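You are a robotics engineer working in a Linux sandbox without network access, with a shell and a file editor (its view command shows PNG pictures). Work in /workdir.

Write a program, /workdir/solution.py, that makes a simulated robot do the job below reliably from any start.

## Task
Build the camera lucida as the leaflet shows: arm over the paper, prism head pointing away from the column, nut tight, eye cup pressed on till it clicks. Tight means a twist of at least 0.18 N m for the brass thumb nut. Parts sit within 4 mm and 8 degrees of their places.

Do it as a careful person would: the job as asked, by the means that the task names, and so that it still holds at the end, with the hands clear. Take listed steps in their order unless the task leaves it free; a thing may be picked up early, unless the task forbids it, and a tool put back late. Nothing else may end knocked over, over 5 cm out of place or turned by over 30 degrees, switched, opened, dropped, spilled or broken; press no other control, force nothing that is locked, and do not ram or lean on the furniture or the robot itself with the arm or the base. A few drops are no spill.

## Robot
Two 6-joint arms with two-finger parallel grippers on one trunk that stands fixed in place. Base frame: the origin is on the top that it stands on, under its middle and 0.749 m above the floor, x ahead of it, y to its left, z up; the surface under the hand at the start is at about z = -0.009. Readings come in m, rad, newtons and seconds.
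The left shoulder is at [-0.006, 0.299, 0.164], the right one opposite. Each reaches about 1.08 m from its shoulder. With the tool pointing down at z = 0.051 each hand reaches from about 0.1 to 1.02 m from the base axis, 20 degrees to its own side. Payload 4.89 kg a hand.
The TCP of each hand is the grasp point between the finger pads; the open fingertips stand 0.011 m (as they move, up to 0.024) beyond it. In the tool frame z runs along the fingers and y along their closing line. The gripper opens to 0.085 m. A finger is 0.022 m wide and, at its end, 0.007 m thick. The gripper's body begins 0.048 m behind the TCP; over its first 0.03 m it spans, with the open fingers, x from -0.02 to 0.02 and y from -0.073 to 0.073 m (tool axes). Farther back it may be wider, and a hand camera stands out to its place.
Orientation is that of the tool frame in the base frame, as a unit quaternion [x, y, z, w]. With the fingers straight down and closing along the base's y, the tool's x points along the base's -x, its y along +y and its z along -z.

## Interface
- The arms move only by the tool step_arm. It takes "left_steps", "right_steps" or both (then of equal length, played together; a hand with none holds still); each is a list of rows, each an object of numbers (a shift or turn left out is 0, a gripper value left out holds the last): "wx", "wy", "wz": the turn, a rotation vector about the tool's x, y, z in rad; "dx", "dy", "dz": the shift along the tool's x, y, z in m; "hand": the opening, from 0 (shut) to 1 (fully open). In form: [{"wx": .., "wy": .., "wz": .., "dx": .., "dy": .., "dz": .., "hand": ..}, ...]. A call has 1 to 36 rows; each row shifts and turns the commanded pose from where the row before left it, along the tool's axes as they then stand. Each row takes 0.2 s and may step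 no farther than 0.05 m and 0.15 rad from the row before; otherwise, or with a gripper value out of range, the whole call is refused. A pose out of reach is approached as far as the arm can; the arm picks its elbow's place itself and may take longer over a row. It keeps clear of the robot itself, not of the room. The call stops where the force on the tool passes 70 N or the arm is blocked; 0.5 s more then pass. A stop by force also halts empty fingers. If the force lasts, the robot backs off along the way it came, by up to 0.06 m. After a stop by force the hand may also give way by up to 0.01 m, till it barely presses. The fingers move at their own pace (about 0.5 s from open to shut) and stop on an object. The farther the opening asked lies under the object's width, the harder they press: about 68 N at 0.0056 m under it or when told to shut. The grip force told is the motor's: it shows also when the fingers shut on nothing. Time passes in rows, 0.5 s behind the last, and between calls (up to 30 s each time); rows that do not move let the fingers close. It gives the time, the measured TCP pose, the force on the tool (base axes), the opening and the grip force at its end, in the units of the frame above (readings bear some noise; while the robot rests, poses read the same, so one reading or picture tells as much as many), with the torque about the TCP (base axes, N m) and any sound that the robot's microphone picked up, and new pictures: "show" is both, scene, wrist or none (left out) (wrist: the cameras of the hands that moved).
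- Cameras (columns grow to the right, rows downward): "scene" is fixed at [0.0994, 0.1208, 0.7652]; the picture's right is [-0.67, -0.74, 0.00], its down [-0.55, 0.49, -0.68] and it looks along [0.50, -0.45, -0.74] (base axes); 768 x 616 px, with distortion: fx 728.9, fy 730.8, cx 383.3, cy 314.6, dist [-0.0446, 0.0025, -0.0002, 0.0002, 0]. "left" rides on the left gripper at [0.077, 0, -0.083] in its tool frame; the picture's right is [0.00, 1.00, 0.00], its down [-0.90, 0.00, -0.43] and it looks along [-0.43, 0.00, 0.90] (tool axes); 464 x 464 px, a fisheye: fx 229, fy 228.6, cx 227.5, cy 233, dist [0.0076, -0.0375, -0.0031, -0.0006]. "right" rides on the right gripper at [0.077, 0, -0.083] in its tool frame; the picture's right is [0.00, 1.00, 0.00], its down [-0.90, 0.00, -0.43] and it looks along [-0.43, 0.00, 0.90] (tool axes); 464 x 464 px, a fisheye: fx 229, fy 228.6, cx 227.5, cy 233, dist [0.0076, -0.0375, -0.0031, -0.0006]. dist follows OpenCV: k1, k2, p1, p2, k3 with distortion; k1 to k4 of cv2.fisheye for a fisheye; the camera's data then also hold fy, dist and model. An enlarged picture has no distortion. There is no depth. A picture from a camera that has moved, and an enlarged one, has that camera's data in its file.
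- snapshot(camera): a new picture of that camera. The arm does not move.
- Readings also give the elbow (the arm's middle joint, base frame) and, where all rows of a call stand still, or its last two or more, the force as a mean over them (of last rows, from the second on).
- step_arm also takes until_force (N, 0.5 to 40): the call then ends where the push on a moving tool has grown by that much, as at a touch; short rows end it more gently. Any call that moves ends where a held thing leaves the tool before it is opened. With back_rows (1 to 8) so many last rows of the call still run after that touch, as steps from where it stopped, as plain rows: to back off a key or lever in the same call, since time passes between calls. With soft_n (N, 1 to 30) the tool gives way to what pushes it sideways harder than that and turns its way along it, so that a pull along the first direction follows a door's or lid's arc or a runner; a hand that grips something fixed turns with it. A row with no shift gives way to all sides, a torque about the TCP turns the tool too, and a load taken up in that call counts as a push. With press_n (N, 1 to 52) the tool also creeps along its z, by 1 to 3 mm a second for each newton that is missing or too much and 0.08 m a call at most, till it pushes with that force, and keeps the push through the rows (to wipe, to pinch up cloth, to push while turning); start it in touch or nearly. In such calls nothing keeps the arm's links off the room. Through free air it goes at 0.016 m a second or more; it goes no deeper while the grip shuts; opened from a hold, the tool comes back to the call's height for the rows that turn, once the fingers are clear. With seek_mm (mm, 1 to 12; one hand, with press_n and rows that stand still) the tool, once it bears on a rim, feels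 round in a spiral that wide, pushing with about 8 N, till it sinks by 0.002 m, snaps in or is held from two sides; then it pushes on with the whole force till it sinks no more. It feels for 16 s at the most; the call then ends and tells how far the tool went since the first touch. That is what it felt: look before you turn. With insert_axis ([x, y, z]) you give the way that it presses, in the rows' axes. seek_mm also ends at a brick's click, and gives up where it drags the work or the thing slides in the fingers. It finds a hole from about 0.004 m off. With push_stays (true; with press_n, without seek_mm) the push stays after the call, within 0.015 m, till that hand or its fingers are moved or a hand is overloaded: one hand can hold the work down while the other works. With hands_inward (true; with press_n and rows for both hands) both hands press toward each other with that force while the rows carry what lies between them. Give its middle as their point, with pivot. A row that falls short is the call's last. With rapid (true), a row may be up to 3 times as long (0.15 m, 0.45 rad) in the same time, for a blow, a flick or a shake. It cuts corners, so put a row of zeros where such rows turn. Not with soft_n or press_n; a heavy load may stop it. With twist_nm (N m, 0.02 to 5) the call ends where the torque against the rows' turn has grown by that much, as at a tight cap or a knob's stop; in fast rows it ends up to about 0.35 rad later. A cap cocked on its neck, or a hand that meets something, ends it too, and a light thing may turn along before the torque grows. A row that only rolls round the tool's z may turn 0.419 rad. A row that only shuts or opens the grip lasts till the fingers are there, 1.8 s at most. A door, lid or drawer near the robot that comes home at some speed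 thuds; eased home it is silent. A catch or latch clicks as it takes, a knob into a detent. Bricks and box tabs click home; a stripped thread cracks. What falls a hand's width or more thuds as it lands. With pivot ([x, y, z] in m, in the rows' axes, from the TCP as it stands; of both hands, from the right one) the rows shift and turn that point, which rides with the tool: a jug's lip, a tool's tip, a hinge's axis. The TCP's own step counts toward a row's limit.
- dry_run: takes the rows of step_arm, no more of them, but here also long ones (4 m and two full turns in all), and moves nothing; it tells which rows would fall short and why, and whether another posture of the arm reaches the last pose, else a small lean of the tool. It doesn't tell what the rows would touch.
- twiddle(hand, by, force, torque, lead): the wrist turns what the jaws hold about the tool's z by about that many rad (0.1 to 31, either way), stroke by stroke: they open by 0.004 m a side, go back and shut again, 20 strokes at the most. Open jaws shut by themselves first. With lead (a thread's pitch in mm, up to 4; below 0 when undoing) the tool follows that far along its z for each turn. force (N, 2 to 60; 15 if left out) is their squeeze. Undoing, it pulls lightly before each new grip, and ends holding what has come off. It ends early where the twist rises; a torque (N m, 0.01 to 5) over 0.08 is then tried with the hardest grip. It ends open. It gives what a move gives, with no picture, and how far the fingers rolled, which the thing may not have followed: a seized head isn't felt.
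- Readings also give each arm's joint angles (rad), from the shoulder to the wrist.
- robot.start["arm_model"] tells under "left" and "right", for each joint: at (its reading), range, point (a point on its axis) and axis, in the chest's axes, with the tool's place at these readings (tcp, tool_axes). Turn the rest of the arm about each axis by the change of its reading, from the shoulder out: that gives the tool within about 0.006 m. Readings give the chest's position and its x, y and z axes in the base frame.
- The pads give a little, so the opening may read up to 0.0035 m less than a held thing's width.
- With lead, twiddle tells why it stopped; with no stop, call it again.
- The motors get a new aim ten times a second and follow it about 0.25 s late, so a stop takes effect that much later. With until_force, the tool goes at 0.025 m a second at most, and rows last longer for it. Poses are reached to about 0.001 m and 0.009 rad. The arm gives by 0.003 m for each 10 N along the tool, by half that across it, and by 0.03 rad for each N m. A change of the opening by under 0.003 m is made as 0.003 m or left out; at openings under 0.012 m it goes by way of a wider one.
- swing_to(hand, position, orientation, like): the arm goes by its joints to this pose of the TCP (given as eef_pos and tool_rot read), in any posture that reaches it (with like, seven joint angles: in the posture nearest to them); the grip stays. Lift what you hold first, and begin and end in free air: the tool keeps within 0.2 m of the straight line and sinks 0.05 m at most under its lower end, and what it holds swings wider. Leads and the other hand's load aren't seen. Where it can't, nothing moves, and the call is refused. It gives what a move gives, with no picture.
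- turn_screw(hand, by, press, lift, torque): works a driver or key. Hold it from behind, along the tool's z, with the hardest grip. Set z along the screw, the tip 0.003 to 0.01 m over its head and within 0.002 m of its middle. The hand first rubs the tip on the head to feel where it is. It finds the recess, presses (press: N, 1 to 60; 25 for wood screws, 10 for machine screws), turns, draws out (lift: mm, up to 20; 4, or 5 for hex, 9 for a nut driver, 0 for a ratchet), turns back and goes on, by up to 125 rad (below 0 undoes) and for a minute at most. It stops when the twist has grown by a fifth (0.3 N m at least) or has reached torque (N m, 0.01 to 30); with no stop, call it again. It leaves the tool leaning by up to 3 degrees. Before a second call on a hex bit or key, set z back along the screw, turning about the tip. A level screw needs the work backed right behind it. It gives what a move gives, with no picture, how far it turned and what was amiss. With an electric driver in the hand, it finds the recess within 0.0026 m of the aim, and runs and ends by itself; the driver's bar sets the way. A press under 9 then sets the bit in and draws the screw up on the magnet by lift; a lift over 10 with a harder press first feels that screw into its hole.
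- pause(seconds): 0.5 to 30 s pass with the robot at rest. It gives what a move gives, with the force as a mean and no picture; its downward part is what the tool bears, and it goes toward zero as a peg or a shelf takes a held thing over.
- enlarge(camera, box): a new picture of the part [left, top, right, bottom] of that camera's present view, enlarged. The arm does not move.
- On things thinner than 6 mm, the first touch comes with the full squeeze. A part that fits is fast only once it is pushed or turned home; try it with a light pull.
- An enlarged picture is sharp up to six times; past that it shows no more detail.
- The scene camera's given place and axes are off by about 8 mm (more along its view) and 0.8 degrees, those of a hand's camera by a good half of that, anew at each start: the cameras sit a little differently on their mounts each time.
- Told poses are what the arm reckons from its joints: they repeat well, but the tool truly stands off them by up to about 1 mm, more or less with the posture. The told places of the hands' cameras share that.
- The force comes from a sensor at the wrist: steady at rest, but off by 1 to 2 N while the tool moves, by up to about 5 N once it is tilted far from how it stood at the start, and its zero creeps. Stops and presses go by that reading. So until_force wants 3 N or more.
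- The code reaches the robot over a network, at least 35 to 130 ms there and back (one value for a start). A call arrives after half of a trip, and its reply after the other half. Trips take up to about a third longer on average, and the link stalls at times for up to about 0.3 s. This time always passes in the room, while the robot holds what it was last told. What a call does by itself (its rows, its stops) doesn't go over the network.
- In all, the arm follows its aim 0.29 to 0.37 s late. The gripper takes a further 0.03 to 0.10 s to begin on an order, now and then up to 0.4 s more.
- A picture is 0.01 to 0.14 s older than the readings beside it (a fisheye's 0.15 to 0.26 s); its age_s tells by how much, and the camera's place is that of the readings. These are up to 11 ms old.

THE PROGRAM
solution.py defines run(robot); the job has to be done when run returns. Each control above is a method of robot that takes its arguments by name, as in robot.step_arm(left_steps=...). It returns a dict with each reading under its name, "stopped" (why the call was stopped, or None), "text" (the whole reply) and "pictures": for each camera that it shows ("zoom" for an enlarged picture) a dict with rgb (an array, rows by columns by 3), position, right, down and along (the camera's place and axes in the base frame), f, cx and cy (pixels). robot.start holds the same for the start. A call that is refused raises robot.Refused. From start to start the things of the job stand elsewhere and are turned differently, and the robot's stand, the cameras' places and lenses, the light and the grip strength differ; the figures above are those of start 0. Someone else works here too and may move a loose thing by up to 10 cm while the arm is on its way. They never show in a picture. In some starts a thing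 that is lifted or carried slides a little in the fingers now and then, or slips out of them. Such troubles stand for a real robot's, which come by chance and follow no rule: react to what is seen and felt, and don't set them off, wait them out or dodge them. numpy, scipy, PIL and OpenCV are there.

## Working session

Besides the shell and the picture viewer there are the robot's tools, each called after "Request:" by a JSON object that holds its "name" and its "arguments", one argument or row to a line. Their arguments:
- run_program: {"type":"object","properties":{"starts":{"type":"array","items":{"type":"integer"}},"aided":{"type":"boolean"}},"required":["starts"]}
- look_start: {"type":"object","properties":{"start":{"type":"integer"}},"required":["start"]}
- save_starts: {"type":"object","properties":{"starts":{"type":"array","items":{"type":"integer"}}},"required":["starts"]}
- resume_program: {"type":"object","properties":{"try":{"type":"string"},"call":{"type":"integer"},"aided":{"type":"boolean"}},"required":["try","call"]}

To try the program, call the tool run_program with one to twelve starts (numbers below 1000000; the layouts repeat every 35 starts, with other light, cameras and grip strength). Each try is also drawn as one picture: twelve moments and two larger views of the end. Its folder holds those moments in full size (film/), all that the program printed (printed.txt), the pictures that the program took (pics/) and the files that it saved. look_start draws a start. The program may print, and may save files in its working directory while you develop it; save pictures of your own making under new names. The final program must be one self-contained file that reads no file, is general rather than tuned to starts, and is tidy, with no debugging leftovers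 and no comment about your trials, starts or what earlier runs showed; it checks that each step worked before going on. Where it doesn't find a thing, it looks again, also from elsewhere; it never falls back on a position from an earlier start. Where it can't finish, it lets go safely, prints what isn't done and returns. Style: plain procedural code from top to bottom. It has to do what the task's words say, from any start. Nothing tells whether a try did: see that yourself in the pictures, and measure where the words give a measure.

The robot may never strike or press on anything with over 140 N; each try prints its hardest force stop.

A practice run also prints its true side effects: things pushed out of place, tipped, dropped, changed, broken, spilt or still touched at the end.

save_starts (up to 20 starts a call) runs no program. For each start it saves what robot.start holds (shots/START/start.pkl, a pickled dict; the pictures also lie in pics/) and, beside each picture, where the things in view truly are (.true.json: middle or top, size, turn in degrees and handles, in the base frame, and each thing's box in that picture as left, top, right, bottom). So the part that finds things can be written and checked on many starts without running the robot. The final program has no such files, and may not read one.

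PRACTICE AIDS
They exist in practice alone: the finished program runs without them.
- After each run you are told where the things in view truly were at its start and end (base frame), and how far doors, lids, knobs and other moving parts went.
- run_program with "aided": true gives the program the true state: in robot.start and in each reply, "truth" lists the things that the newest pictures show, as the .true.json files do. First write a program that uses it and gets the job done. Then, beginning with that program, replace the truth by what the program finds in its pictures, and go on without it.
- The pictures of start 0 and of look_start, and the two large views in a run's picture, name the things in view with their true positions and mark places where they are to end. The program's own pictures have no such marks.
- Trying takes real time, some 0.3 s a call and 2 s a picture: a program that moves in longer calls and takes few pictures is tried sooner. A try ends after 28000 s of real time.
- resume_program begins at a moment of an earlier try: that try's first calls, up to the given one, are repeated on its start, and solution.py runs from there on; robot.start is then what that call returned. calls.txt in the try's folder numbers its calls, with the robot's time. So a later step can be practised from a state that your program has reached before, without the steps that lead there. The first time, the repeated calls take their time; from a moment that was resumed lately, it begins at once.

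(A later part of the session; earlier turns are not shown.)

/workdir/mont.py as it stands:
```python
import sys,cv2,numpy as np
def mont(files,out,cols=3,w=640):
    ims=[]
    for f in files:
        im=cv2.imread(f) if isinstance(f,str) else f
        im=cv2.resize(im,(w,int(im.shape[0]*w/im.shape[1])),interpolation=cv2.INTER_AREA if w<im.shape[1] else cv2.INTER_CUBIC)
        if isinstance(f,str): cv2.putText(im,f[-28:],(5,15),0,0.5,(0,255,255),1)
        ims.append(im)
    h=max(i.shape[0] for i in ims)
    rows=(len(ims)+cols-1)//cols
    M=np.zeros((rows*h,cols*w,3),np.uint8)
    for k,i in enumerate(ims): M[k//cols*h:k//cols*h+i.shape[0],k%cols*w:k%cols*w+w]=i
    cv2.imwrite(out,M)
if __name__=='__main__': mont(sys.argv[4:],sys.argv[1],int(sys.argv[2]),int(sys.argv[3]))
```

View /workdir/m1.png

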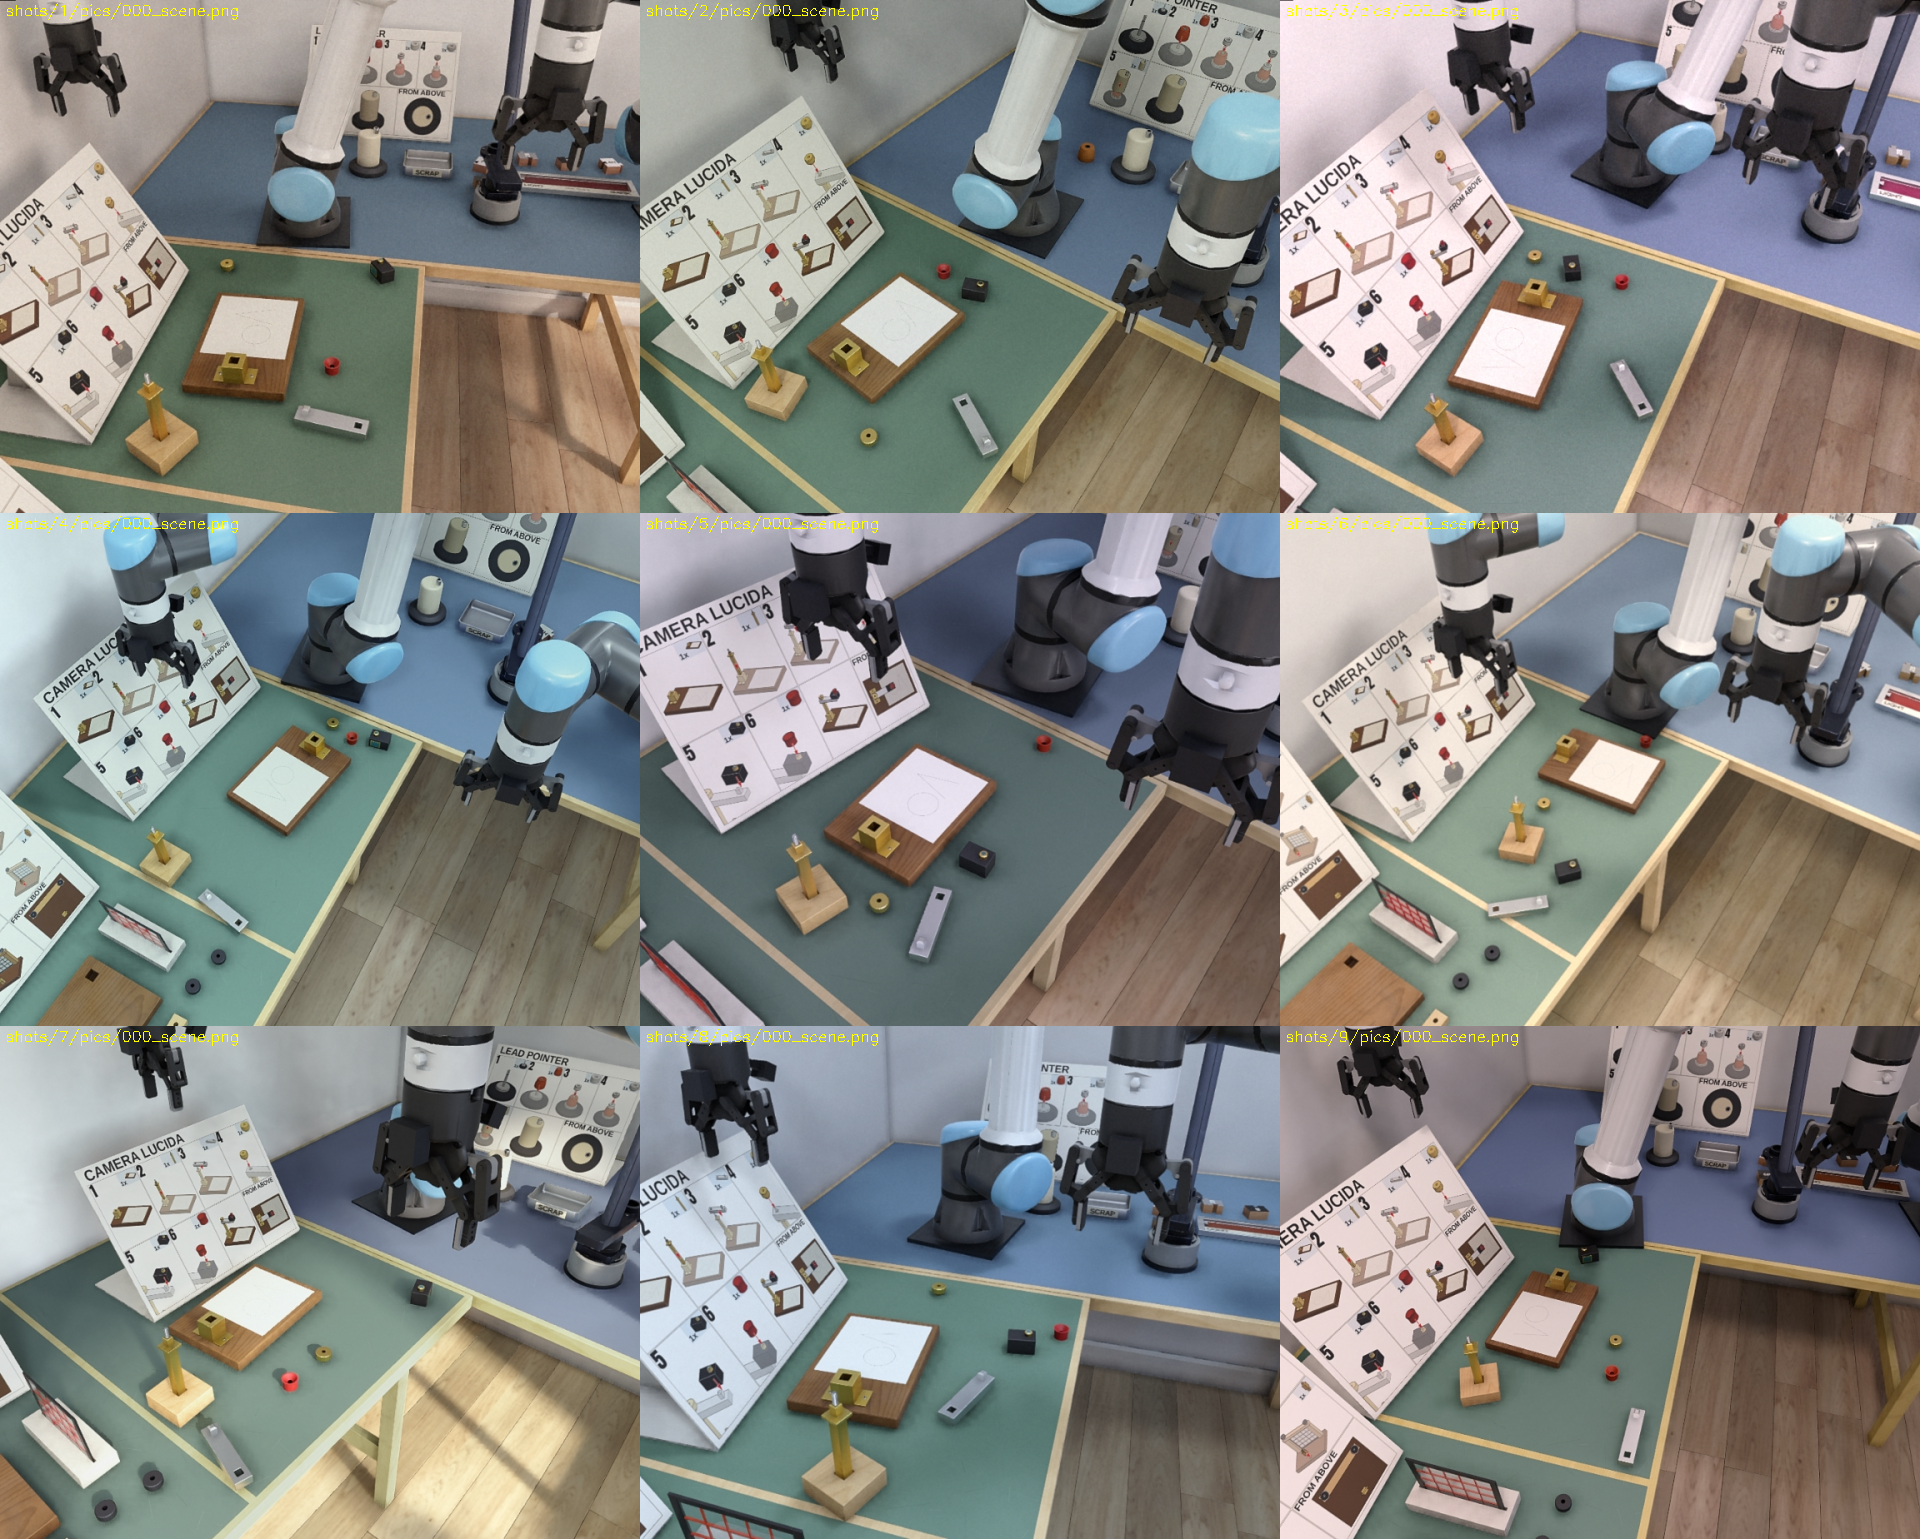

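```bash
cd /workdir; cat > base.py <<'E'
import numpy as np, cv2, pickle
from scipy.spatial.transform import Rotation as Rot
S={}
def note(r):
    S['r']=r; return r
def pose():
    r=S['r']; return np.array(r['right_eef_pos']),Rot.from_quat(r['right_tool_rot']).as_matrix()
def down(yaw):
    return Rot.from_euler('z',yaw).as_matrix()@np.diag([-1.,1,-1])
def move(robot,p,R=None,hand=None,step=0.04,**kw):
    p0,R0=pose()
    if R is None: R=R0
    w=Rot.from_matrix(R0.T@R).as_rotvec()
    n=max(1,int(np.ceil(max(np.linalg.norm(p-p0)/step,np.linalg.norm(w)/0.14))))
    rows=[];Rk=R0
    for k in range(n):
        d=Rk.T@(np.array(p)-p0)/n
        row=dict(dx=d[0],dy=d[1],dz=d[2],wx=w[0]/n,wy=w[1]/n,wz=w[2]/n)
        if hand is not None: row['hand']=hand
        rows.append({k:float(v) for k,v in row.items()}); Rk=Rk@Rot.from_rotvec(w/n).as_matrix()
    for i in range(0,n,36):
        r=note(robot.step_arm(right_steps=rows[i:i+36],**kw))
        if r['stopped']: print('stopped',r['stopped']); break
    return r
def proj(c,P):
    d=np.atleast_2d(P)-np.array(c['position'])
    x,y,z=d@np.array(c['right']),d@np.array(c['down']),d@np.array(c['along'])
    k=c.get('dist')
    if c.get('model')=='fisheye':
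        r=np.hypot(x,y);t=np.arctan2(r,z);td=t*(1+k[0]*t**2+k[1]*t**4+k[2]*t**6+k[3]*t**8)
        a,b=x*td/np.maximum(r,1e-9),y*td/np.maximum(r,1e-9)
    else:
        a,b=x/z,y/z
        if k is not None:
            r2=a*a+b*b;s=1+k[0]*r2+k[1]*r2**2;a,b=a*s,b*s
    return np.stack([c['cx']+c['f']*a,c['cy']+c.get('fy',c['f'])*b],-1)
def zoom(robot,cam,c,P,h):
    u,v=proj(c,P)[0]
    r=robot.enlarge(camera=cam,box=[int(u-h),int(v-h),int(u+h),int(v+h)])
    return r['pictures']['zoom']
E
cat base.py > solution.py; cat >> solution.py <<'E'
def run(robot):
    note(robot.start)
    T={t['name']:t for t in robot.start['truth']}
    print(robot.start['truth'])
    for b in ([420,20,600,200],[520,90,680,250],[620,140,768,290],[420,130,560,270],[520,200,690,360]):
        r=robot.enlarge(camera='scene',box=b)
    print(r.keys(), {k:(v if k!='rgb' else v.shape) for k,v in r['pictures']['zoom'].items()}, r['text'])
    sc=robot.start['pictures']['scene']
    for n in ['brass column','prism arm','prism head','brass thumb nut','eye cup']:
        zoom(robot,'scene',sc,T[n]['centre'],55)
    move(robot,[0.5,-0.35,0.3],down(0),show='wrist')
    b=T['lucida board']; 
    T['socket']=dict(centre=[b['centre'][0]+0.075,b['centre'][1],0.03],foot_top_z=[0,0.043])
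    for n in ['brass column','socket','prism arm','brass thumb nut','prism head','eye cup']:
        c=np.array(T[n]['centre']); top=T[n]['foot_top_z'][1]
        p,_=pose(); move(robot,[p[0],p[1],0.19]); move(robot,[c[0],c[1],0.19])
        for dx,dz in ((0,0.03),(0.075,0.035)):
            if dx and n in('socket','brass column'): dz=0.16-top+(0.0 if n=='socket' else 0.01)
            p,_=pose()
            if dx: move(robot,[p[0],p[1],top+dz])
            r=move(robot,[c[0]+dx,c[1],top+dz],down(0),show='wrist')
            z=zoom(robot,'right',r['pictures']['right'],[c[0],c[1],top-0.012],90 if n in ('prism arm','brass column','socket') else 55)
            print(n,{k:(v if k!='rgb' else v.shape) for k,v in z.items()})
    print(r['text'])
E
```

```text
(no output)
```

Request:
{"name": "run_program", "arguments": {
  "starts": [0],
  "aided": true
}}

```text
start 0: the program ran to its end; ended at 48 s after 53 calls; force stops 0; side effects: none; picture: runs/003_start0/film.png
truly, at the start (base frame, m): lucida board middle [0.508, -0.392, 0.017], turned 178.0 degrees; brass column middle [0.701, -0.332, 0.062], turned 179.0 degrees; prism arm middle [0.659, -0.206, 0.004], turned 121.0 degrees; prism head middle [0.293, -0.212, 0.007], turned -25.0 degrees; brass thumb nut middle [0.47, -0.227, -0.002], turned -43.0 degrees; eye cup middle [0.324, -0.407, -0.001], turned 43.0 degrees; leaflet middle [0.537, -0.627, 0.125], turned 180.0 degrees; column holder middle [0.701, -0.332, 0.004], turned 179.0 degrees
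truly, at the end (base frame, m): lucida board middle [0.508, -0.392, 0.017], turned 178.0 degrees; brass column middle [0.701, -0.332, 0.062], turned 179.0 degrees; prism arm middle [0.659, -0.206, 0.004], turned 121.0 degrees; prism head middle [0.293, -0.212, 0.007], turned -25.0 degrees; brass thumb nut middle [0.47, -0.227, -0.002], turned -43.0 degrees; eye cup middle [0.324, -0.407, -0.001], turned 43.0 degrees; leaflet middle [0.537, -0.627, 0.125], turned 180.0 degrees; column holder middle [0.701, -0.332, 0.004], turned 179.0 degrees
: 227.1, 'cy': 479.0, 'age_s': 0.197, 'rgb': (464, 464, 3)}
brass thumb nut {'position': array([ 0.3927, -0.228 ,  0.1194]), 'right': array([-0.002 ,  1.    , -0.0035]), 'down': array([0.9042, 0.0033, 0.4272]), 'along': array([ 0.4272, -0.0023, -0.9042]), 'f': 906.8, 'cx': 225.1, 'cy': 123.8, 'age_s': 0.189, 'rgb': (464, 464, 3)}
brass thumb nut {'position': array([ 0.4694, -0.2267,  0.1244]), 'right': array([-0.0026,  1.    , -0.0041]), 'down': array([0.9051, 0.0042, 0.4253]), 'along': array([ 0.4253, -0.0026, -0.9051]), 'f': 730.7, 'cx': 234.0, 'cy': 609.7, 'age_s': 0.187, 'rgb': (464, 464, 3)}
prism head {'position': array([ 0.2159, -0.211 ,  0.1361]), 'right': array([ 5.9e-03,  1.0e+00, -6.0e-04]), 'down': array([ 0.9018, -0.0051,  0.4322]), 'along': array([ 0.4322, -0.003 , -0.9018]), 'f': 908.9, 'cx': 238.6, 'cy': 132.2, 'age_s': 0.195, 'rgb': (464, 464, 3)}
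prism head {'position': array([ 0.2913, -0.2118,  0.1415]), 'right': array([-0.0054,  1.    , -0.0023]), 'down': array([0.9039, 0.0058, 0.4279]), 'along': array([ 4.279e-01,  2.000e-04, -9.039e-01]), 'f': 738.3, 'cx': 234.0, 'cy': 604.6, 'age_s': 0.173, 'rgb': (464, 464, 3)}
eye cup {'position': array([ 0.2474, -0.4061,  0.1205]), 'right': array([ 0.0033,  1.    , -0.0052]), 'down': array([ 9.041e-01, -7.000e-04,  4.272e-01]), 'along': array([ 0.4272, -0.0061, -0.9041]), 'f': 907.8, 'cx': 234.0, 'cy': 128.3, 'age_s': 0.185, 'rgb': (464, 464, 3)}
eye cup {'position': array([ 0.3225, -0.4079,  0.1255]), 'right': array([-0.0031,  1.    ,  0.0029]), 'down': array([0.9035, 0.0016, 0.4286]), 'along': array([ 0.4286,  0.004 , -0.9035]), 'f': 734.2, 'cx': 229.8, 'cy': 606.8, 'age_s': 0.172, 'rgb': (464, 464, 3)}
time_s: 47.5
left_eef_pos: [0.5609, -0.0066, 0.3039]
left_tool_rot: [0.0, 1.0, 0.0, 0.0]
left_contact_force: [0.0, 0.0, 0.0]
left_wrist_torque: [0.0, 0.0, 0.01]
left_gripper_width: 0.0853
left_grip_force: 0.0
left_joint angles: [0.501, 0.368, 0.0, 1.241, 1.609, 1.571, 0.501]
left_elbow: [0.1912, 0.341, 0.5611]
right_eef_pos: [0.3987, -0.4071, 0.042]
right_tool_rot: [-0.002, 1.0, 0.001, -0.001]
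right_contact_force: [0.2, 0.2, -0.2]
right_wrist_torque: [-0.03, 0.02, 0.01]
right_gripper_width: 0.0853
right_grip_force: 0.1
right_joint angles: [-0.37, -0.087, 0.0, 2.541, 2.45, 1.569, -0.374]
right_elbow: [0.028, -0.4, 0.5871]
right joints allow a turn about the tool's z of: [3.316, -2.618]
chest position: [0.0001, -0.0001, 0.1639]
chest axes: [[1.0, 0.0001, 0.0], [-0.0001, 1.0, 0.0], [0.0, 0.0, 1.0]]
```

```bash
cd /workdir; ls runs/003_start0 runs/003_start0/pics; head -c 3000 runs/003_start0/printed.txt; head -30 runs/003_start0/calls.txt
```

```text
runs/003_start0:
calls.txt
film
film.png
pics
printed.txt
solution.py

runs/003_start0/pics:
000_left.json
000_left.png
000_right.json
000_right.png
000_scene.json
000_scene.png
001_zoom.json
001_zoom.png
002_zoom.json
002_zoom.png
003_zoom.json
003_zoom.png
004_zoom.json
004_zoom.png
005_zoom.json
005_zoom.png
006_zoom.json
006_zoom.png
007_zoom.json
007_zoom.png
008_zoom.json
008_zoom.png
009_zoom.json
009_zoom.png
010_zoom.json
010_zoom.png
011_right.json
011_right.png
015_right.json
015_right.png
016_zoom.json
016_zoom.png
018_right.json
018_right.png
019_zoom.json
019_zoom.png
023_right.json
023_right.png
024_zoom.json
024_zoom.png
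026_right.json
026_right.png
027_zoom.json
027_zoom.png
031_right.json
031_right.png
032_zoom.json
032_zoom.png
034_right.json
034_right.png
036_zoom.json
036_zoom.png
039_right.json
039_right.png
041_zoom.json
041_zoom.png
043_right.json
043_right.png
044_zoom.json
044_zoom.png
048_right.json
048_right.png
049_zoom.json
049_zoom.png
051_right.json
051_right.png
052_zoom.json
052_zoom.png
056_right.json
056_right.png
057_zoom.json
057_zoom.png
059_right.json
059_right.png
061_zoom.json
061_zoom.png
[{'name': 'lucida board', 'centre': [0.508, -0.392, 0.017], 'size': [0.214, 0.149, 0.052], 'yaw': 178.0, 'tilt': 0, 'foot_top_z': [-0.009, 0.043]}, {'name': 'brass column', 'centre': [0.701, -0.332, 0.062], 'size': [0.022, 0.022, 0.132], 'yaw': 179.0, 'tilt': 0, 'foot_top_z': [-0.004, 0.128]}, {'name': 'prism arm', 'centre': [0.659, -0.206, 0.004], 'size': [0.099, 0.024, 0.027], 'yaw': 121.0, 'tilt': 0, 'foot_top_z': [-0.009, 0.018]}, {'name': 'prism head', 'centre': [0.293, -0.212, 0.007], 'size': [0.041, 0.028, 0.033], 'yaw': -25.0, 'tilt': 0, 'foot_top_z': [-0.009, 0.023]}, {'name': 'brass thumb nut', 'centre': [0.47, -0.227, -0.002], 'size': [0.024, 0.024, 0.015], 'yaw': -43.0, 'tilt': 0, 'foot_top_z': [-0.009, 0.006]}, {'name': 'eye cup', 'centre': [0.324, -0.407, -0.001], 'size': [0.024, 0.024, 0.016], 'yaw': 43.0, 'tilt': 0, 'foot_top_z': [-0.009, 0.007]}, {'name': 'leaflet', 'centre': [0.537, -0.627, 0.125], 'size': [0.425, 0.195, 0.268], 'yaw': 180.0, 'tilt': 0, 'foot_top_z': [-0.009, 0.259]}, {'name': 'column holder', 'centre': [0.701, -0.332, 0.004], 'size': [0.065, 0.065, 0.026], 'yaw': 179.0, 'tilt': 0, 'foot_top_z': [-0.009, 0.017]}]
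dict_keys(['stopped', 'text', '3.82 times; it has an f, cx and cy of its own', 'truth', 'pictures']) {'position': array([0.0994, 0.1208, 0.7652]), 'right': array([-0.6703, -0.7421,  0.    ]), 'down': array([-0.5473,  0.4943, -0.6754]), 'along': array([ 0.5012, -0.4527, -0.7375]), 'f': 2783.1, 'cx': -468.1, 'cy': 440.1, 'age_s': 0.037, 'rgb': (614, 768, 3)} 3.82 times; it has an f, cx and cy of its own
brass column {'position': array([ 0.6241, -0.3316,  0.2419]), 'right': array([-0.0013,  1.    , -0.002 ]), 'down': array([0.9026, 0.0021, 0.4307]), 'along': array([ 0.4307, -0.0013, -0.9026]), 'f': 507.4, 'cx': 233.2, 'cy': 166.9, 'age_s': 0.175, 'rgb': (464, 464, 3)}
brass column {'position': array([ 0.7003, -0.3323,  0.2533]), 'right': array([-0.0016,  1.    , -0.0025]), 'down': array([0.903 , 0.0025, 0.4298]), 'along': array([ 0.4298, -0.0015, -0.903 ]), 'f': 385.1, 'cx': 230.2, 'cy': 480.6, 'age_s': 0.193, 'rgb': (464, 464, 3)}
socket {'position': array([ 0.5066, -0.3919,  0.1571]), 'right': array([-0.0011,  1.    ,  0.0034]), 'down': array([ 9.049e-01, -5.000e-04,  4.256e-01]), 'along': array([ 0.4256,  0.0035, -0.9049]), 'f': 507.4, 'cx': 236.2, 'cy': 166.7, 'age_s': 0.203, 'rgb': (464, 464, 3)}
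socket {'position': array([ 0.5822, -0.3914,  0.2434]), 'right': array([-0.0014,  1.    , -0.0037]), 'down': array([0.9039, 0.0028, 0.4278]), 'along': array([ 0.4278, -0.0027, -0.9039]), 'f': 382.2, 'cx': 233.3, 'cy': 482.3, 'age_s': 0.177, 'rgb': (464, 464, 3)}
prism arm {'position': array([ 0.5832, -0.2063,  0.1318]), 'right': array([-0.0014,  1.    , -0.0034]), 'down': array([0.9042, 0.0026, 0.4271]), 'along': array([ 0.4271, -0.0025, -0.9042]), 'f': 508.4, 'cx': 230.3, 'cy': 169.6, 'age_s': 0.176, 'rgb': (464, 464, 3)}
prism arm {'position': array([ 0.6572, -0.2074,  0.136 ]), 'right': array([-0.0021,  1.1 0.1 s enlarge
2 0.2 s enlarge
3 0.3 s enlarge
4 0.4 s enlarge
5 0.6 s enlarge
6 0.7 s enlarge
7 0.8 s enlarge
8 0.9 s enlarge
9 1.1 s enlarge
10 1.2 s enlarge
11 3.2 s step_arm
12 4.6 s step_arm
13 6.6 s step_arm
14 7.7 s step_arm
15 7.8 s enlarge
16 8.8 s step_arm
17 10.0 s step_arm
18 10.1 s enlarge
19 11.1 s step_arm
20 13.1 s step_arm
21 14.5 s step_arm
22 14.6 s enlarge
23 16.0 s step_arm
24 17.4 s step_arm
25 17.5 s enlarge
26 18.5 s step_arm
27 20.3 s step_arm
28 21.9 s step_arm
29 21.9 s enlarge
30 22.9 s step_arm
```

```bash
cd /workdir; P=runs/003_start0/pics; python3 mont.py m1.png 3 660 $P/00{1,2,3,4,5}_zoom.png;  python3 mont.py m2.png 3 600 $P/0{06,07,08,09,10}_zoom.png $P/011_right.png; python3 mont.py m3.png 4 480 $(ls $P/*zoom.png | tail -12);  python3 mont.py m4.png 4 464 $(ls $P/*right.png | tail -12)
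```

```text
(no output)
```

View /workdir/m1.png

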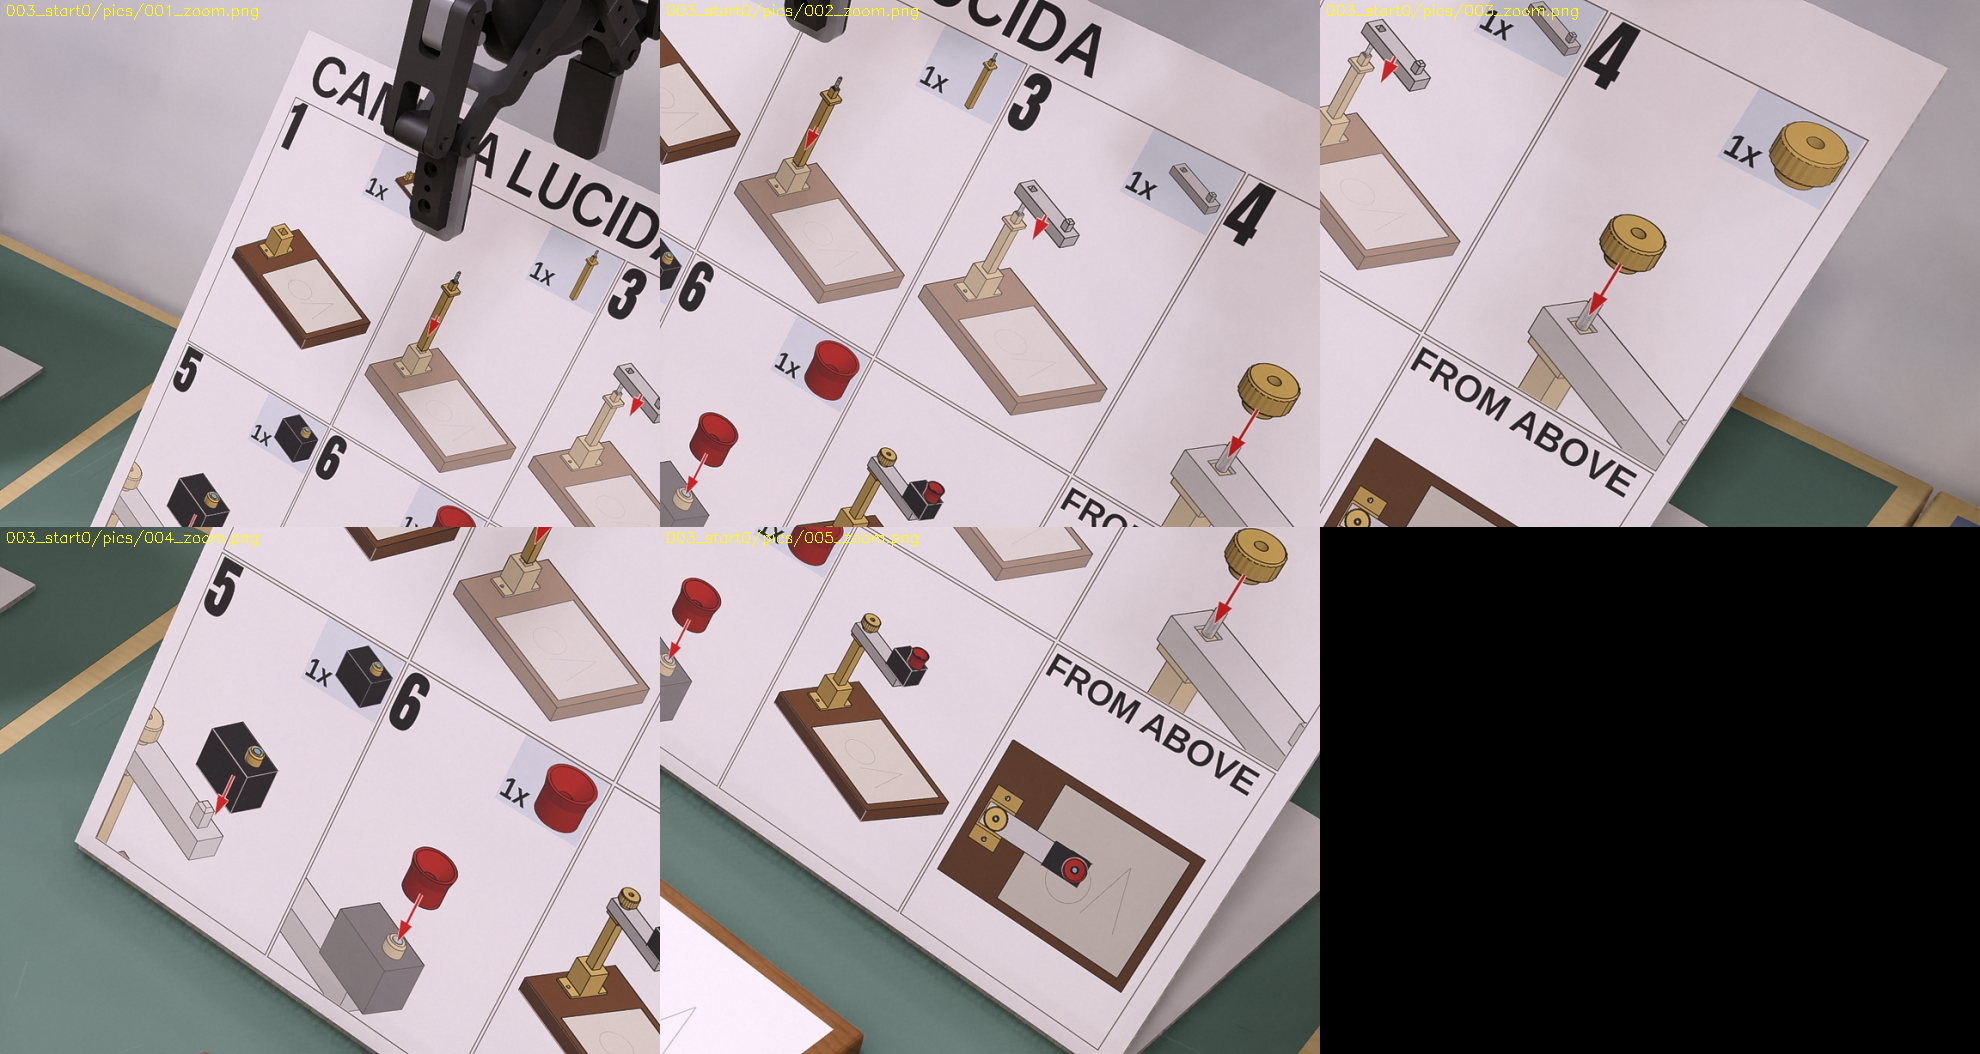

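View /workdir/m2.png

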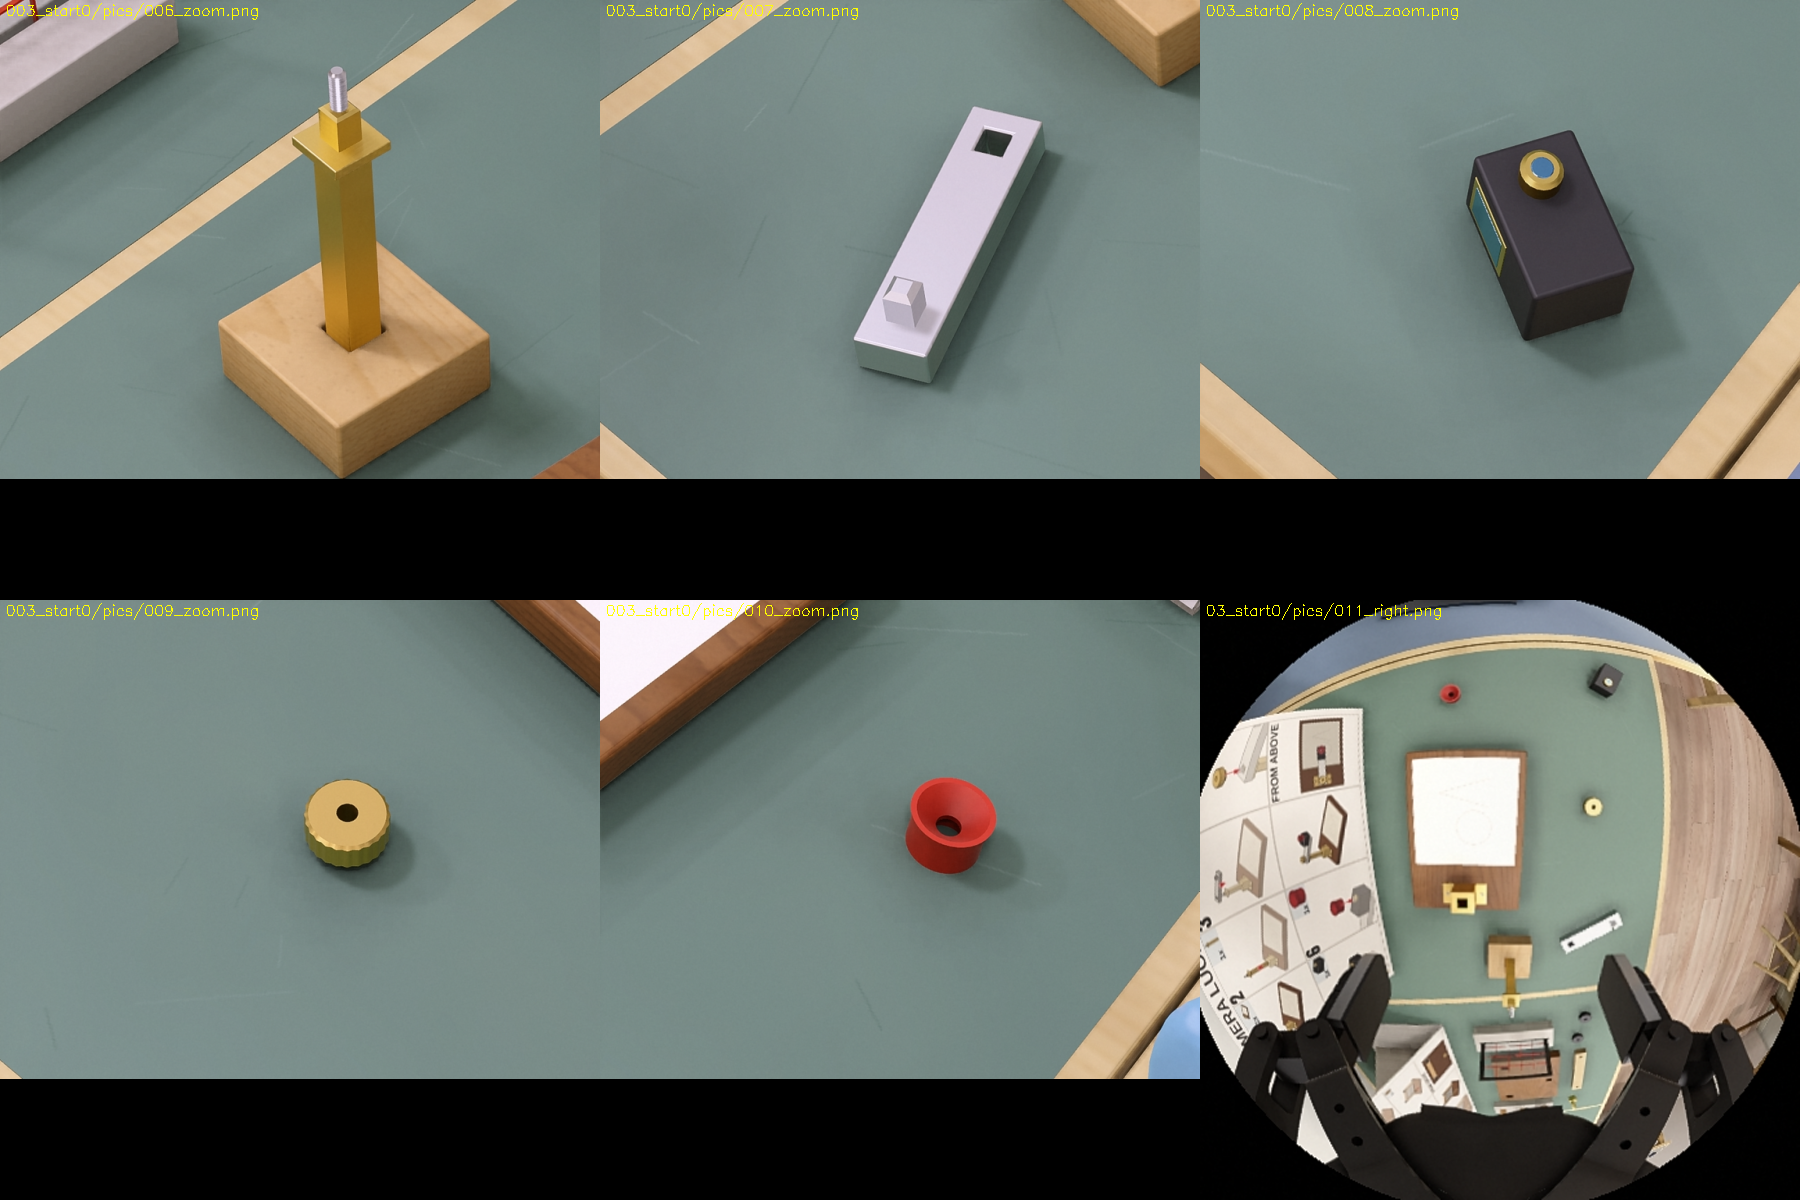

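View /workdir/m3.png

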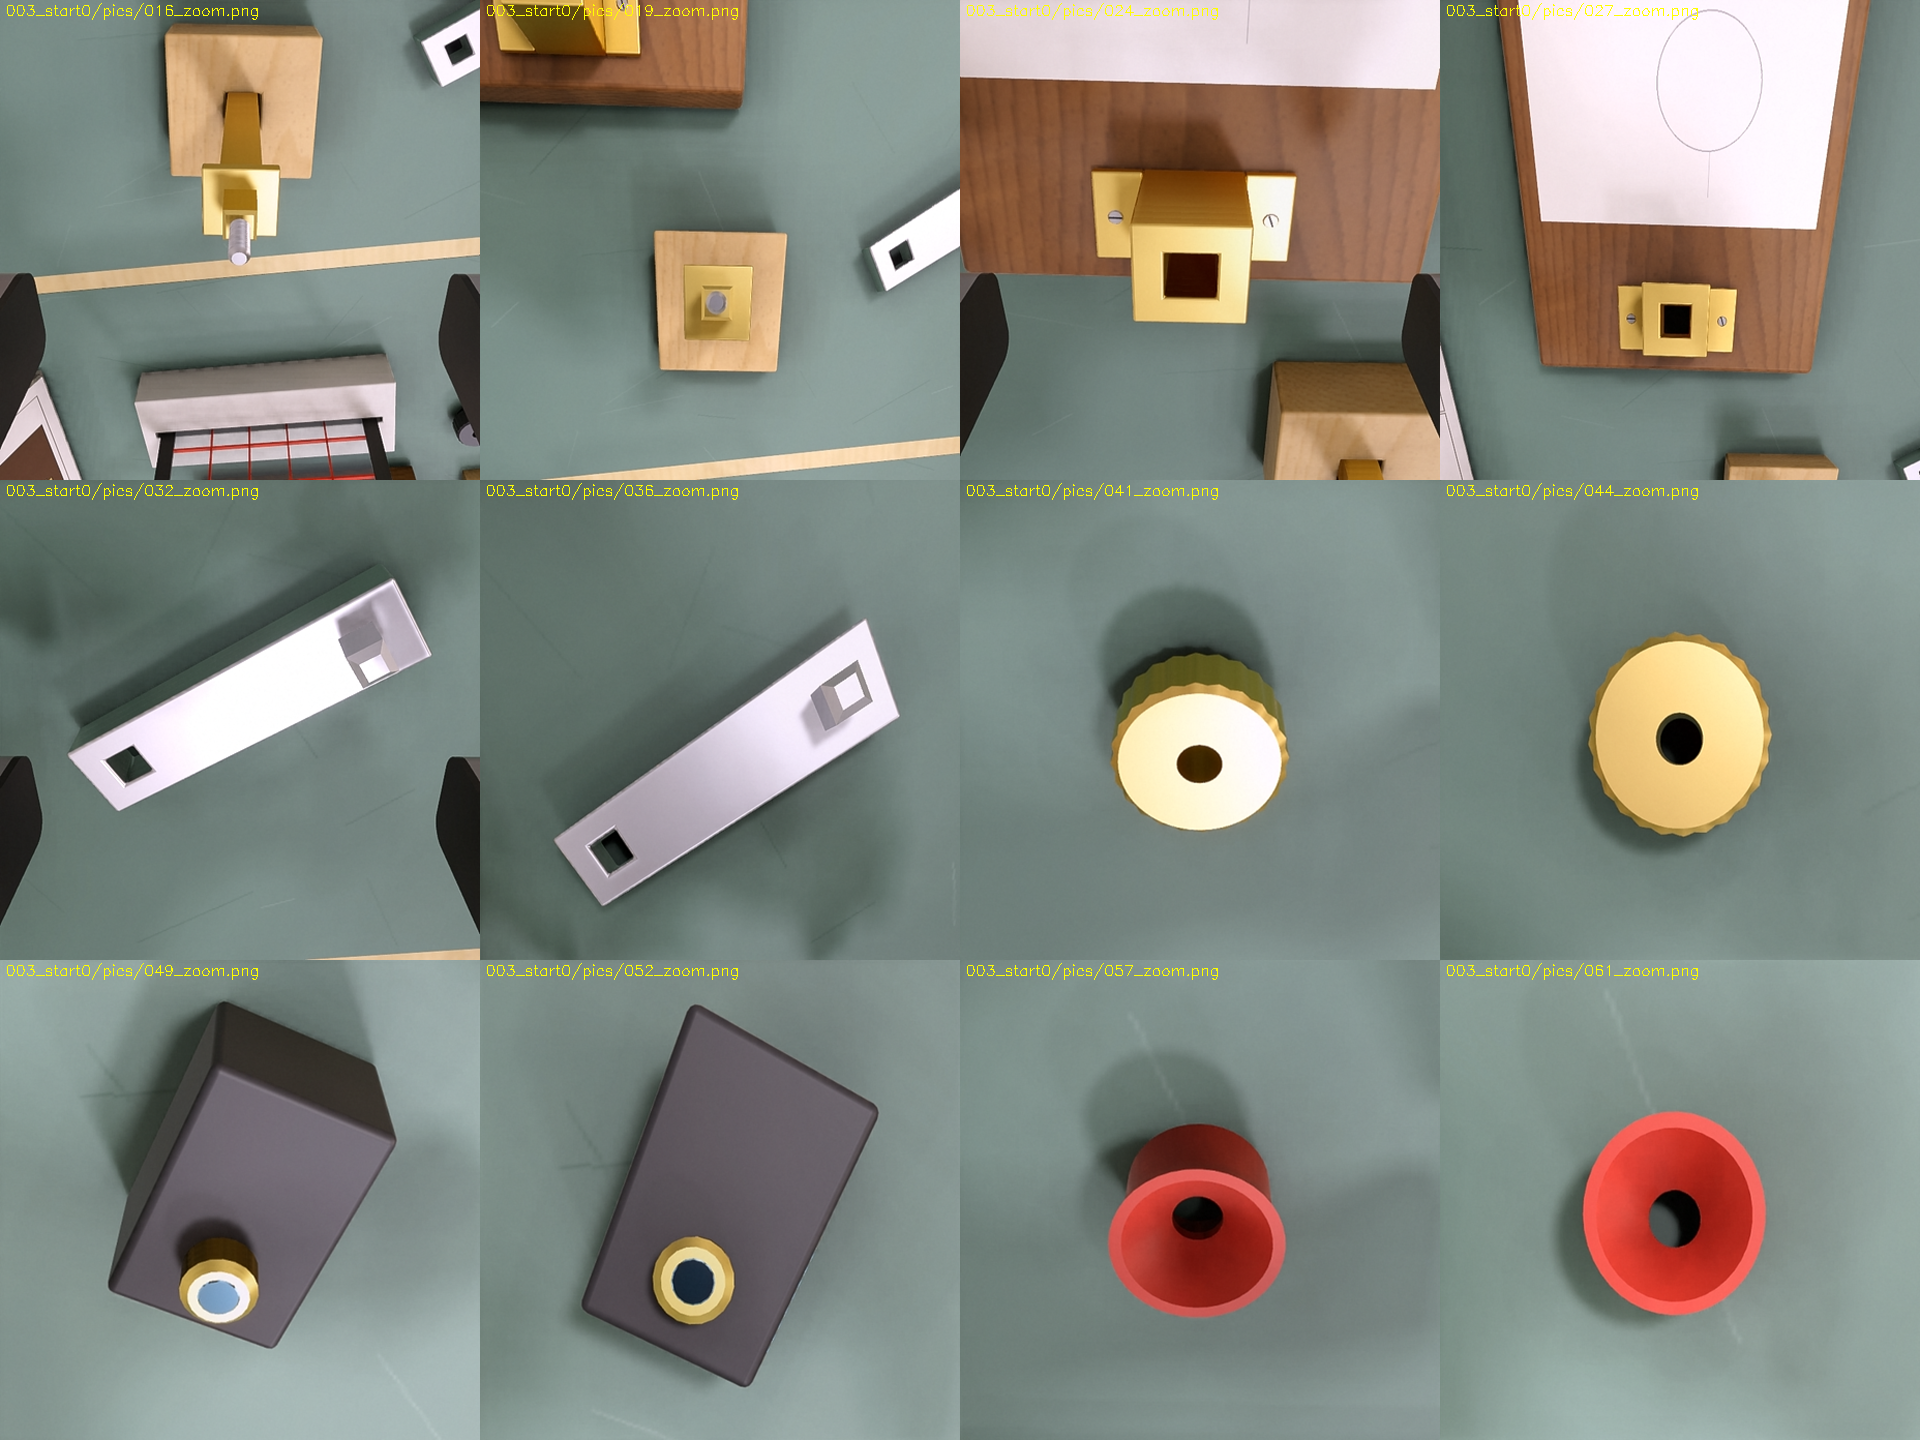

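```bash
cd /workdir; cat > t1.py <<'E'
import json,pickle,numpy as np
from scipy.spatial.transform import Rotation as Rot
np.set_printoptions(precision=4,suppress=True,linewidth=200)
N=['lucida board','brass column','prism arm','brass thumb nut','prism head','eye cup']
allp=[]
for s in range(35):
    d=pickle.load(open(f'shots/{s}/start.pkl','rb'))
    T={}
    for c in ['scene','left','right']:
        for t in json.load(open(f'shots/{s}/pics/000_{c}.true.json'))['things']: T[t['name']]=t
    c=d['pictures']['right'];R=Rot.from_quat(d['right_tool_rot']).as_matrix()
    b=T[N[0]];y=np.radians(b['yaw']);so=np.array(b['centre'][:2])-0.08*np.array([np.cos(y),np.sin(y)])
    L=T['leaflet'];ly=np.radians(L['yaw']);n=np.array([np.sin(ly),-np.cos(ly)])
    P=[so]+[np.array(T[n_]['centre'][:2]) for n_ in N[1:]]
    allp.append(P)
    print(s,'tilt',max(T[n_]['tilt'] for n_ in N),'rbase',[int(1e3*np.hypot(*(p-[.06,-.42]))) for p in P],'dsock',[int(1e3*np.hypot(*(p-so))) for p in P[1:]],'leaf',[int(1e3*((p-L['centre'][:2])@n-L['size'][1]/2)) for p in P])
    if s<5: print('     ',R.T@(c['position']-np.array(d['right_eef_pos'])),R.T@c['along'],c['f'],c['cx'],c['cy'],c['dist'],c['rgb'].shape)
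allp=np.array(allp);print(allp.min(0),allp.max(0))
E
python3 t1.py
```

```text
0 tilt 0 rbase [528, 647, 636, 453, 312, 264] dsock [129, 201, 205, 347, 264] leaf [134, 197, 323, 302, 317, 122]
      [ 0.0761 -0.0003 -0.0833] [-0.4286 -0.0002  0.9036] 229.0 227.5 233.0 [ 0.0076 -0.0375 -0.0031 -0.0006] (464, 464, 3)
1 tilt 0 rbase [482, 623, 558, 231, 248, 449] dsock [151, 166, 301, 367, 148] leaf [168, 98, 323, 71, 370, 308]
      [ 0.0763  0.0001 -0.0831] [-0.4297 -0.0002  0.903 ] 229.0 227.5 233.0 [ 0.0076 -0.0375 -0.0031 -0.0006] (464, 464, 3)
2 tilt 0 rbase [488, 608, 507, 581, 247, 236] dsock [128, 227, 141, 255, 252] leaf [138, 70, 366, 240, 235, 161]
      [ 0.0765 -0.0001 -0.0834] [-0.4303  0.0022  0.9027] 229.0 227.5 233.0 [ 0.0076 -0.0375 -0.0031 -0.0006] (464, 464, 3)
3 tilt 0 rbase [435, 715, 564, 339, 336, 345] dsock [279, 228, 117, 101, 155] leaf [111, 121, 321, 53, 130, 224]
      [ 0.0763  0.0001 -0.0833] [-0.4293 -0.0008  0.9032] 229.0 227.5 233.0 [ 0.0076 -0.0375 -0.0031 -0.0006] (464, 464, 3)
4 tilt 0 rbase [281, 634, 673, 193, 262, 237] dsock [386, 397, 94, 150, 96] leaf [210, 118, 269, 202, 314, 259]
      [ 0.0766 -0.0003 -0.0833] [-0.4289 -0.0002  0.9034] 229.0 227.5 233.0 [ 0.0076 -0.0375 -0.0031 -0.0006] (464, 464, 3)
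5 tilt 0 rbase [490, 607, 567, 567, 459, 206] dsock [117, 143, 94, 138, 322] leaf [175, 185, 316, 249, 290, 201]
6 tilt 0 rbase [251, 486, 607, 383, 512, 152] dsock [242, 371, 137, 293, 170] leaf [151, 186, 251, 173, 292, 276]
7 tilt 0 rbase [609, 737, 784, 554, 359, 629] dsock [138, 238, 182, 373, 161] leaf [120, 177, 300, 285, 327, 282]
8 tilt 0 rbase [589, 723, 553, 266, 435, 420] dsock [144, 161, 324, 280, 357] leaf [126, 172, 281, 174, 339, 398]
9 tilt 0 rbase [260, 531, 585, 385, 140, 460] dsock [271, 363, 178, 122, 237] leaf [140, 124, 399, 297, 147, 321]
10 tilt 0 rbase [542, 689, 738, 614, 332, 408] dsock [206, 195, 104, 234, 136] leaf [221, 97, 271, 315, 240, 207]
11 tilt 0 rbase [557, 664, 653, 756, 550, 493] dsock [115, 179, 200, 141, 189] leaf [161, 222, 333, 162, 296, 313]
12 tilt 0 rbase [477, 595, 553, 314, 170, 390] dsock [128, 185, 305, 340, 169] leaf [163, 124, 348, 323, 195, 275]
13 tilt 0 rbase [539, 684, 690, 323, 279, 476] dsock [148, 200, 341, 299, 190] leaf [138, 196, 304, 287, 199, 288]
14 tilt 0 rbase [338, 663, 633, 407, 464, 298] dsock [327, 296, 209, 221, 212] leaf [131, 128, 233, 338, 350, 292]
15 tilt 0 rbase [493, 587, 690, 424, 364, 509] dsock [119, 242, 234, 191, 189] leaf [161, 69, 299, 379, 301, 351]
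16 tilt 0 rbase [456, 584, 427, 326, 211, 366] dsock [137, 168, 310, 246, 251] leaf [146, 196, 307, 379, 174, 355]
17 tilt 0 rbase [342, 716, 634, 454, 378, 576] dsock [373, 315, 177, 159, 268] leaf [165, 130, 293, 309, 323, 306]
18 tilt 0 rbase [579, 720, 717, 278, 341, 376] dsock [142, 177, 306, 253, 271] leaf [177, 230, 321, 160, 198, 277]
19 tilt 0 rbase [468, 597, 660, 522, 203, 279] dsock [133, 193, 209, 265, 317] leaf [184, 160, 241, 393, 157, 337]
20 tilt 0 rbase [358, 731, 666, 269, 613, 562] dsock [381, 309, 124, 286, 246] leaf [145, 156, 269, 43, 377, 365]
21 tilt 0 rbase [499, 631, 354, 602, 235, 537] dsock [132, 267, 117, 271, 133] leaf [184, 173, 370, 244, 231, 315]
22 tilt 0 rbase [324, 580, 558, 247, 248, 411] dsock [257, 279, 85, 216, 218] leaf [138, 157, 322, 176, 313, 353]
23 tilt 0 rbase [527, 637, 643, 391, 571, 300] dsock [113, 155, 301, 181, 265] leaf [120, 74, 221, 365, 298, 251]
24 tilt 0 rbase [493, 609, 508, 574, 243, 322] dsock [122, 180, 245, 251, 267] leaf [106, 56, 287, 350, 102, 276]
25 tilt 0 rbase [543, 677, 583, 340, 301, 473] dsock [144, 169, 341, 263, 190] leaf [118, 170, 285, 340, 211, 286]
26 tilt 0 rbase [477, 567, 679, 247, 592, 441] dsock [119, 211, 262, 153, 153] leaf [198, 128, 161, 67, 328, 48]
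27 tilt 0 rbase [346, 545, 493, 294, 188, 144] dsock [199, 163, 116, 278, 202] leaf [170, 230, 117, 64, 269, 134]
28 tilt 0 rbase [428, 655, 626, 334, 524, 569] dsock [235, 202, 176, 169, 238] leaf [172, 243, 119, 303, 324, 388]
29 tilt 0 rbase [473, 577, 616, 253, 525, 428] dsock [104, 179, 358, 204, 139] leaf [130, 139, 250, 327, 335, 257]
30 tilt 0 rbase [467, 572, 655, 260, 185, 568] dsock [126, 239, 257, 281, 167] leaf [160, 86, 338, 264, 155, 309]
31 tilt 0 rbase [543, 675, 630, 397, 268, 240] dsock [134, 186, 212, 275, 330] leaf [151, 196, 334, 257, 124, 191]
32 tilt 0 rbase [453, 556, 626, 158, 264, 438] dsock [115, 227, 294, 325, 170] leaf [125, 64, 293, 125, 315, 289]
33 tilt 0 rbase [505, 598, 656, 486, 259, 357] dsock [115, 153, 213, 343, 227] leaf [167, 93, 207, 369, 324, 306]
34 tilt 0 rbase [564, 764, 746, 380, 311, 399] dsock [270, 182, 225, 302, 178] leaf [266, 64, 247, 362, 133, 202]
[[ 0.3085 -0.5603]
 [ 0.546  -0.615 ]
 [ 0.373  -0.529 ]
 [ 0.218  -0.561 ]
 [ 0.18   -0.47  ]
 [ 0.185  -0.472 ]] [[ 0.6596 -0.1671]
 [ 0.811  -0.23  ]
 [ 0.778  -0.103 ]
 [ 0.805  -0.143 ]
 [ 0.602  -0.092 ]
 [ 0.629  -0.103 ]]
```

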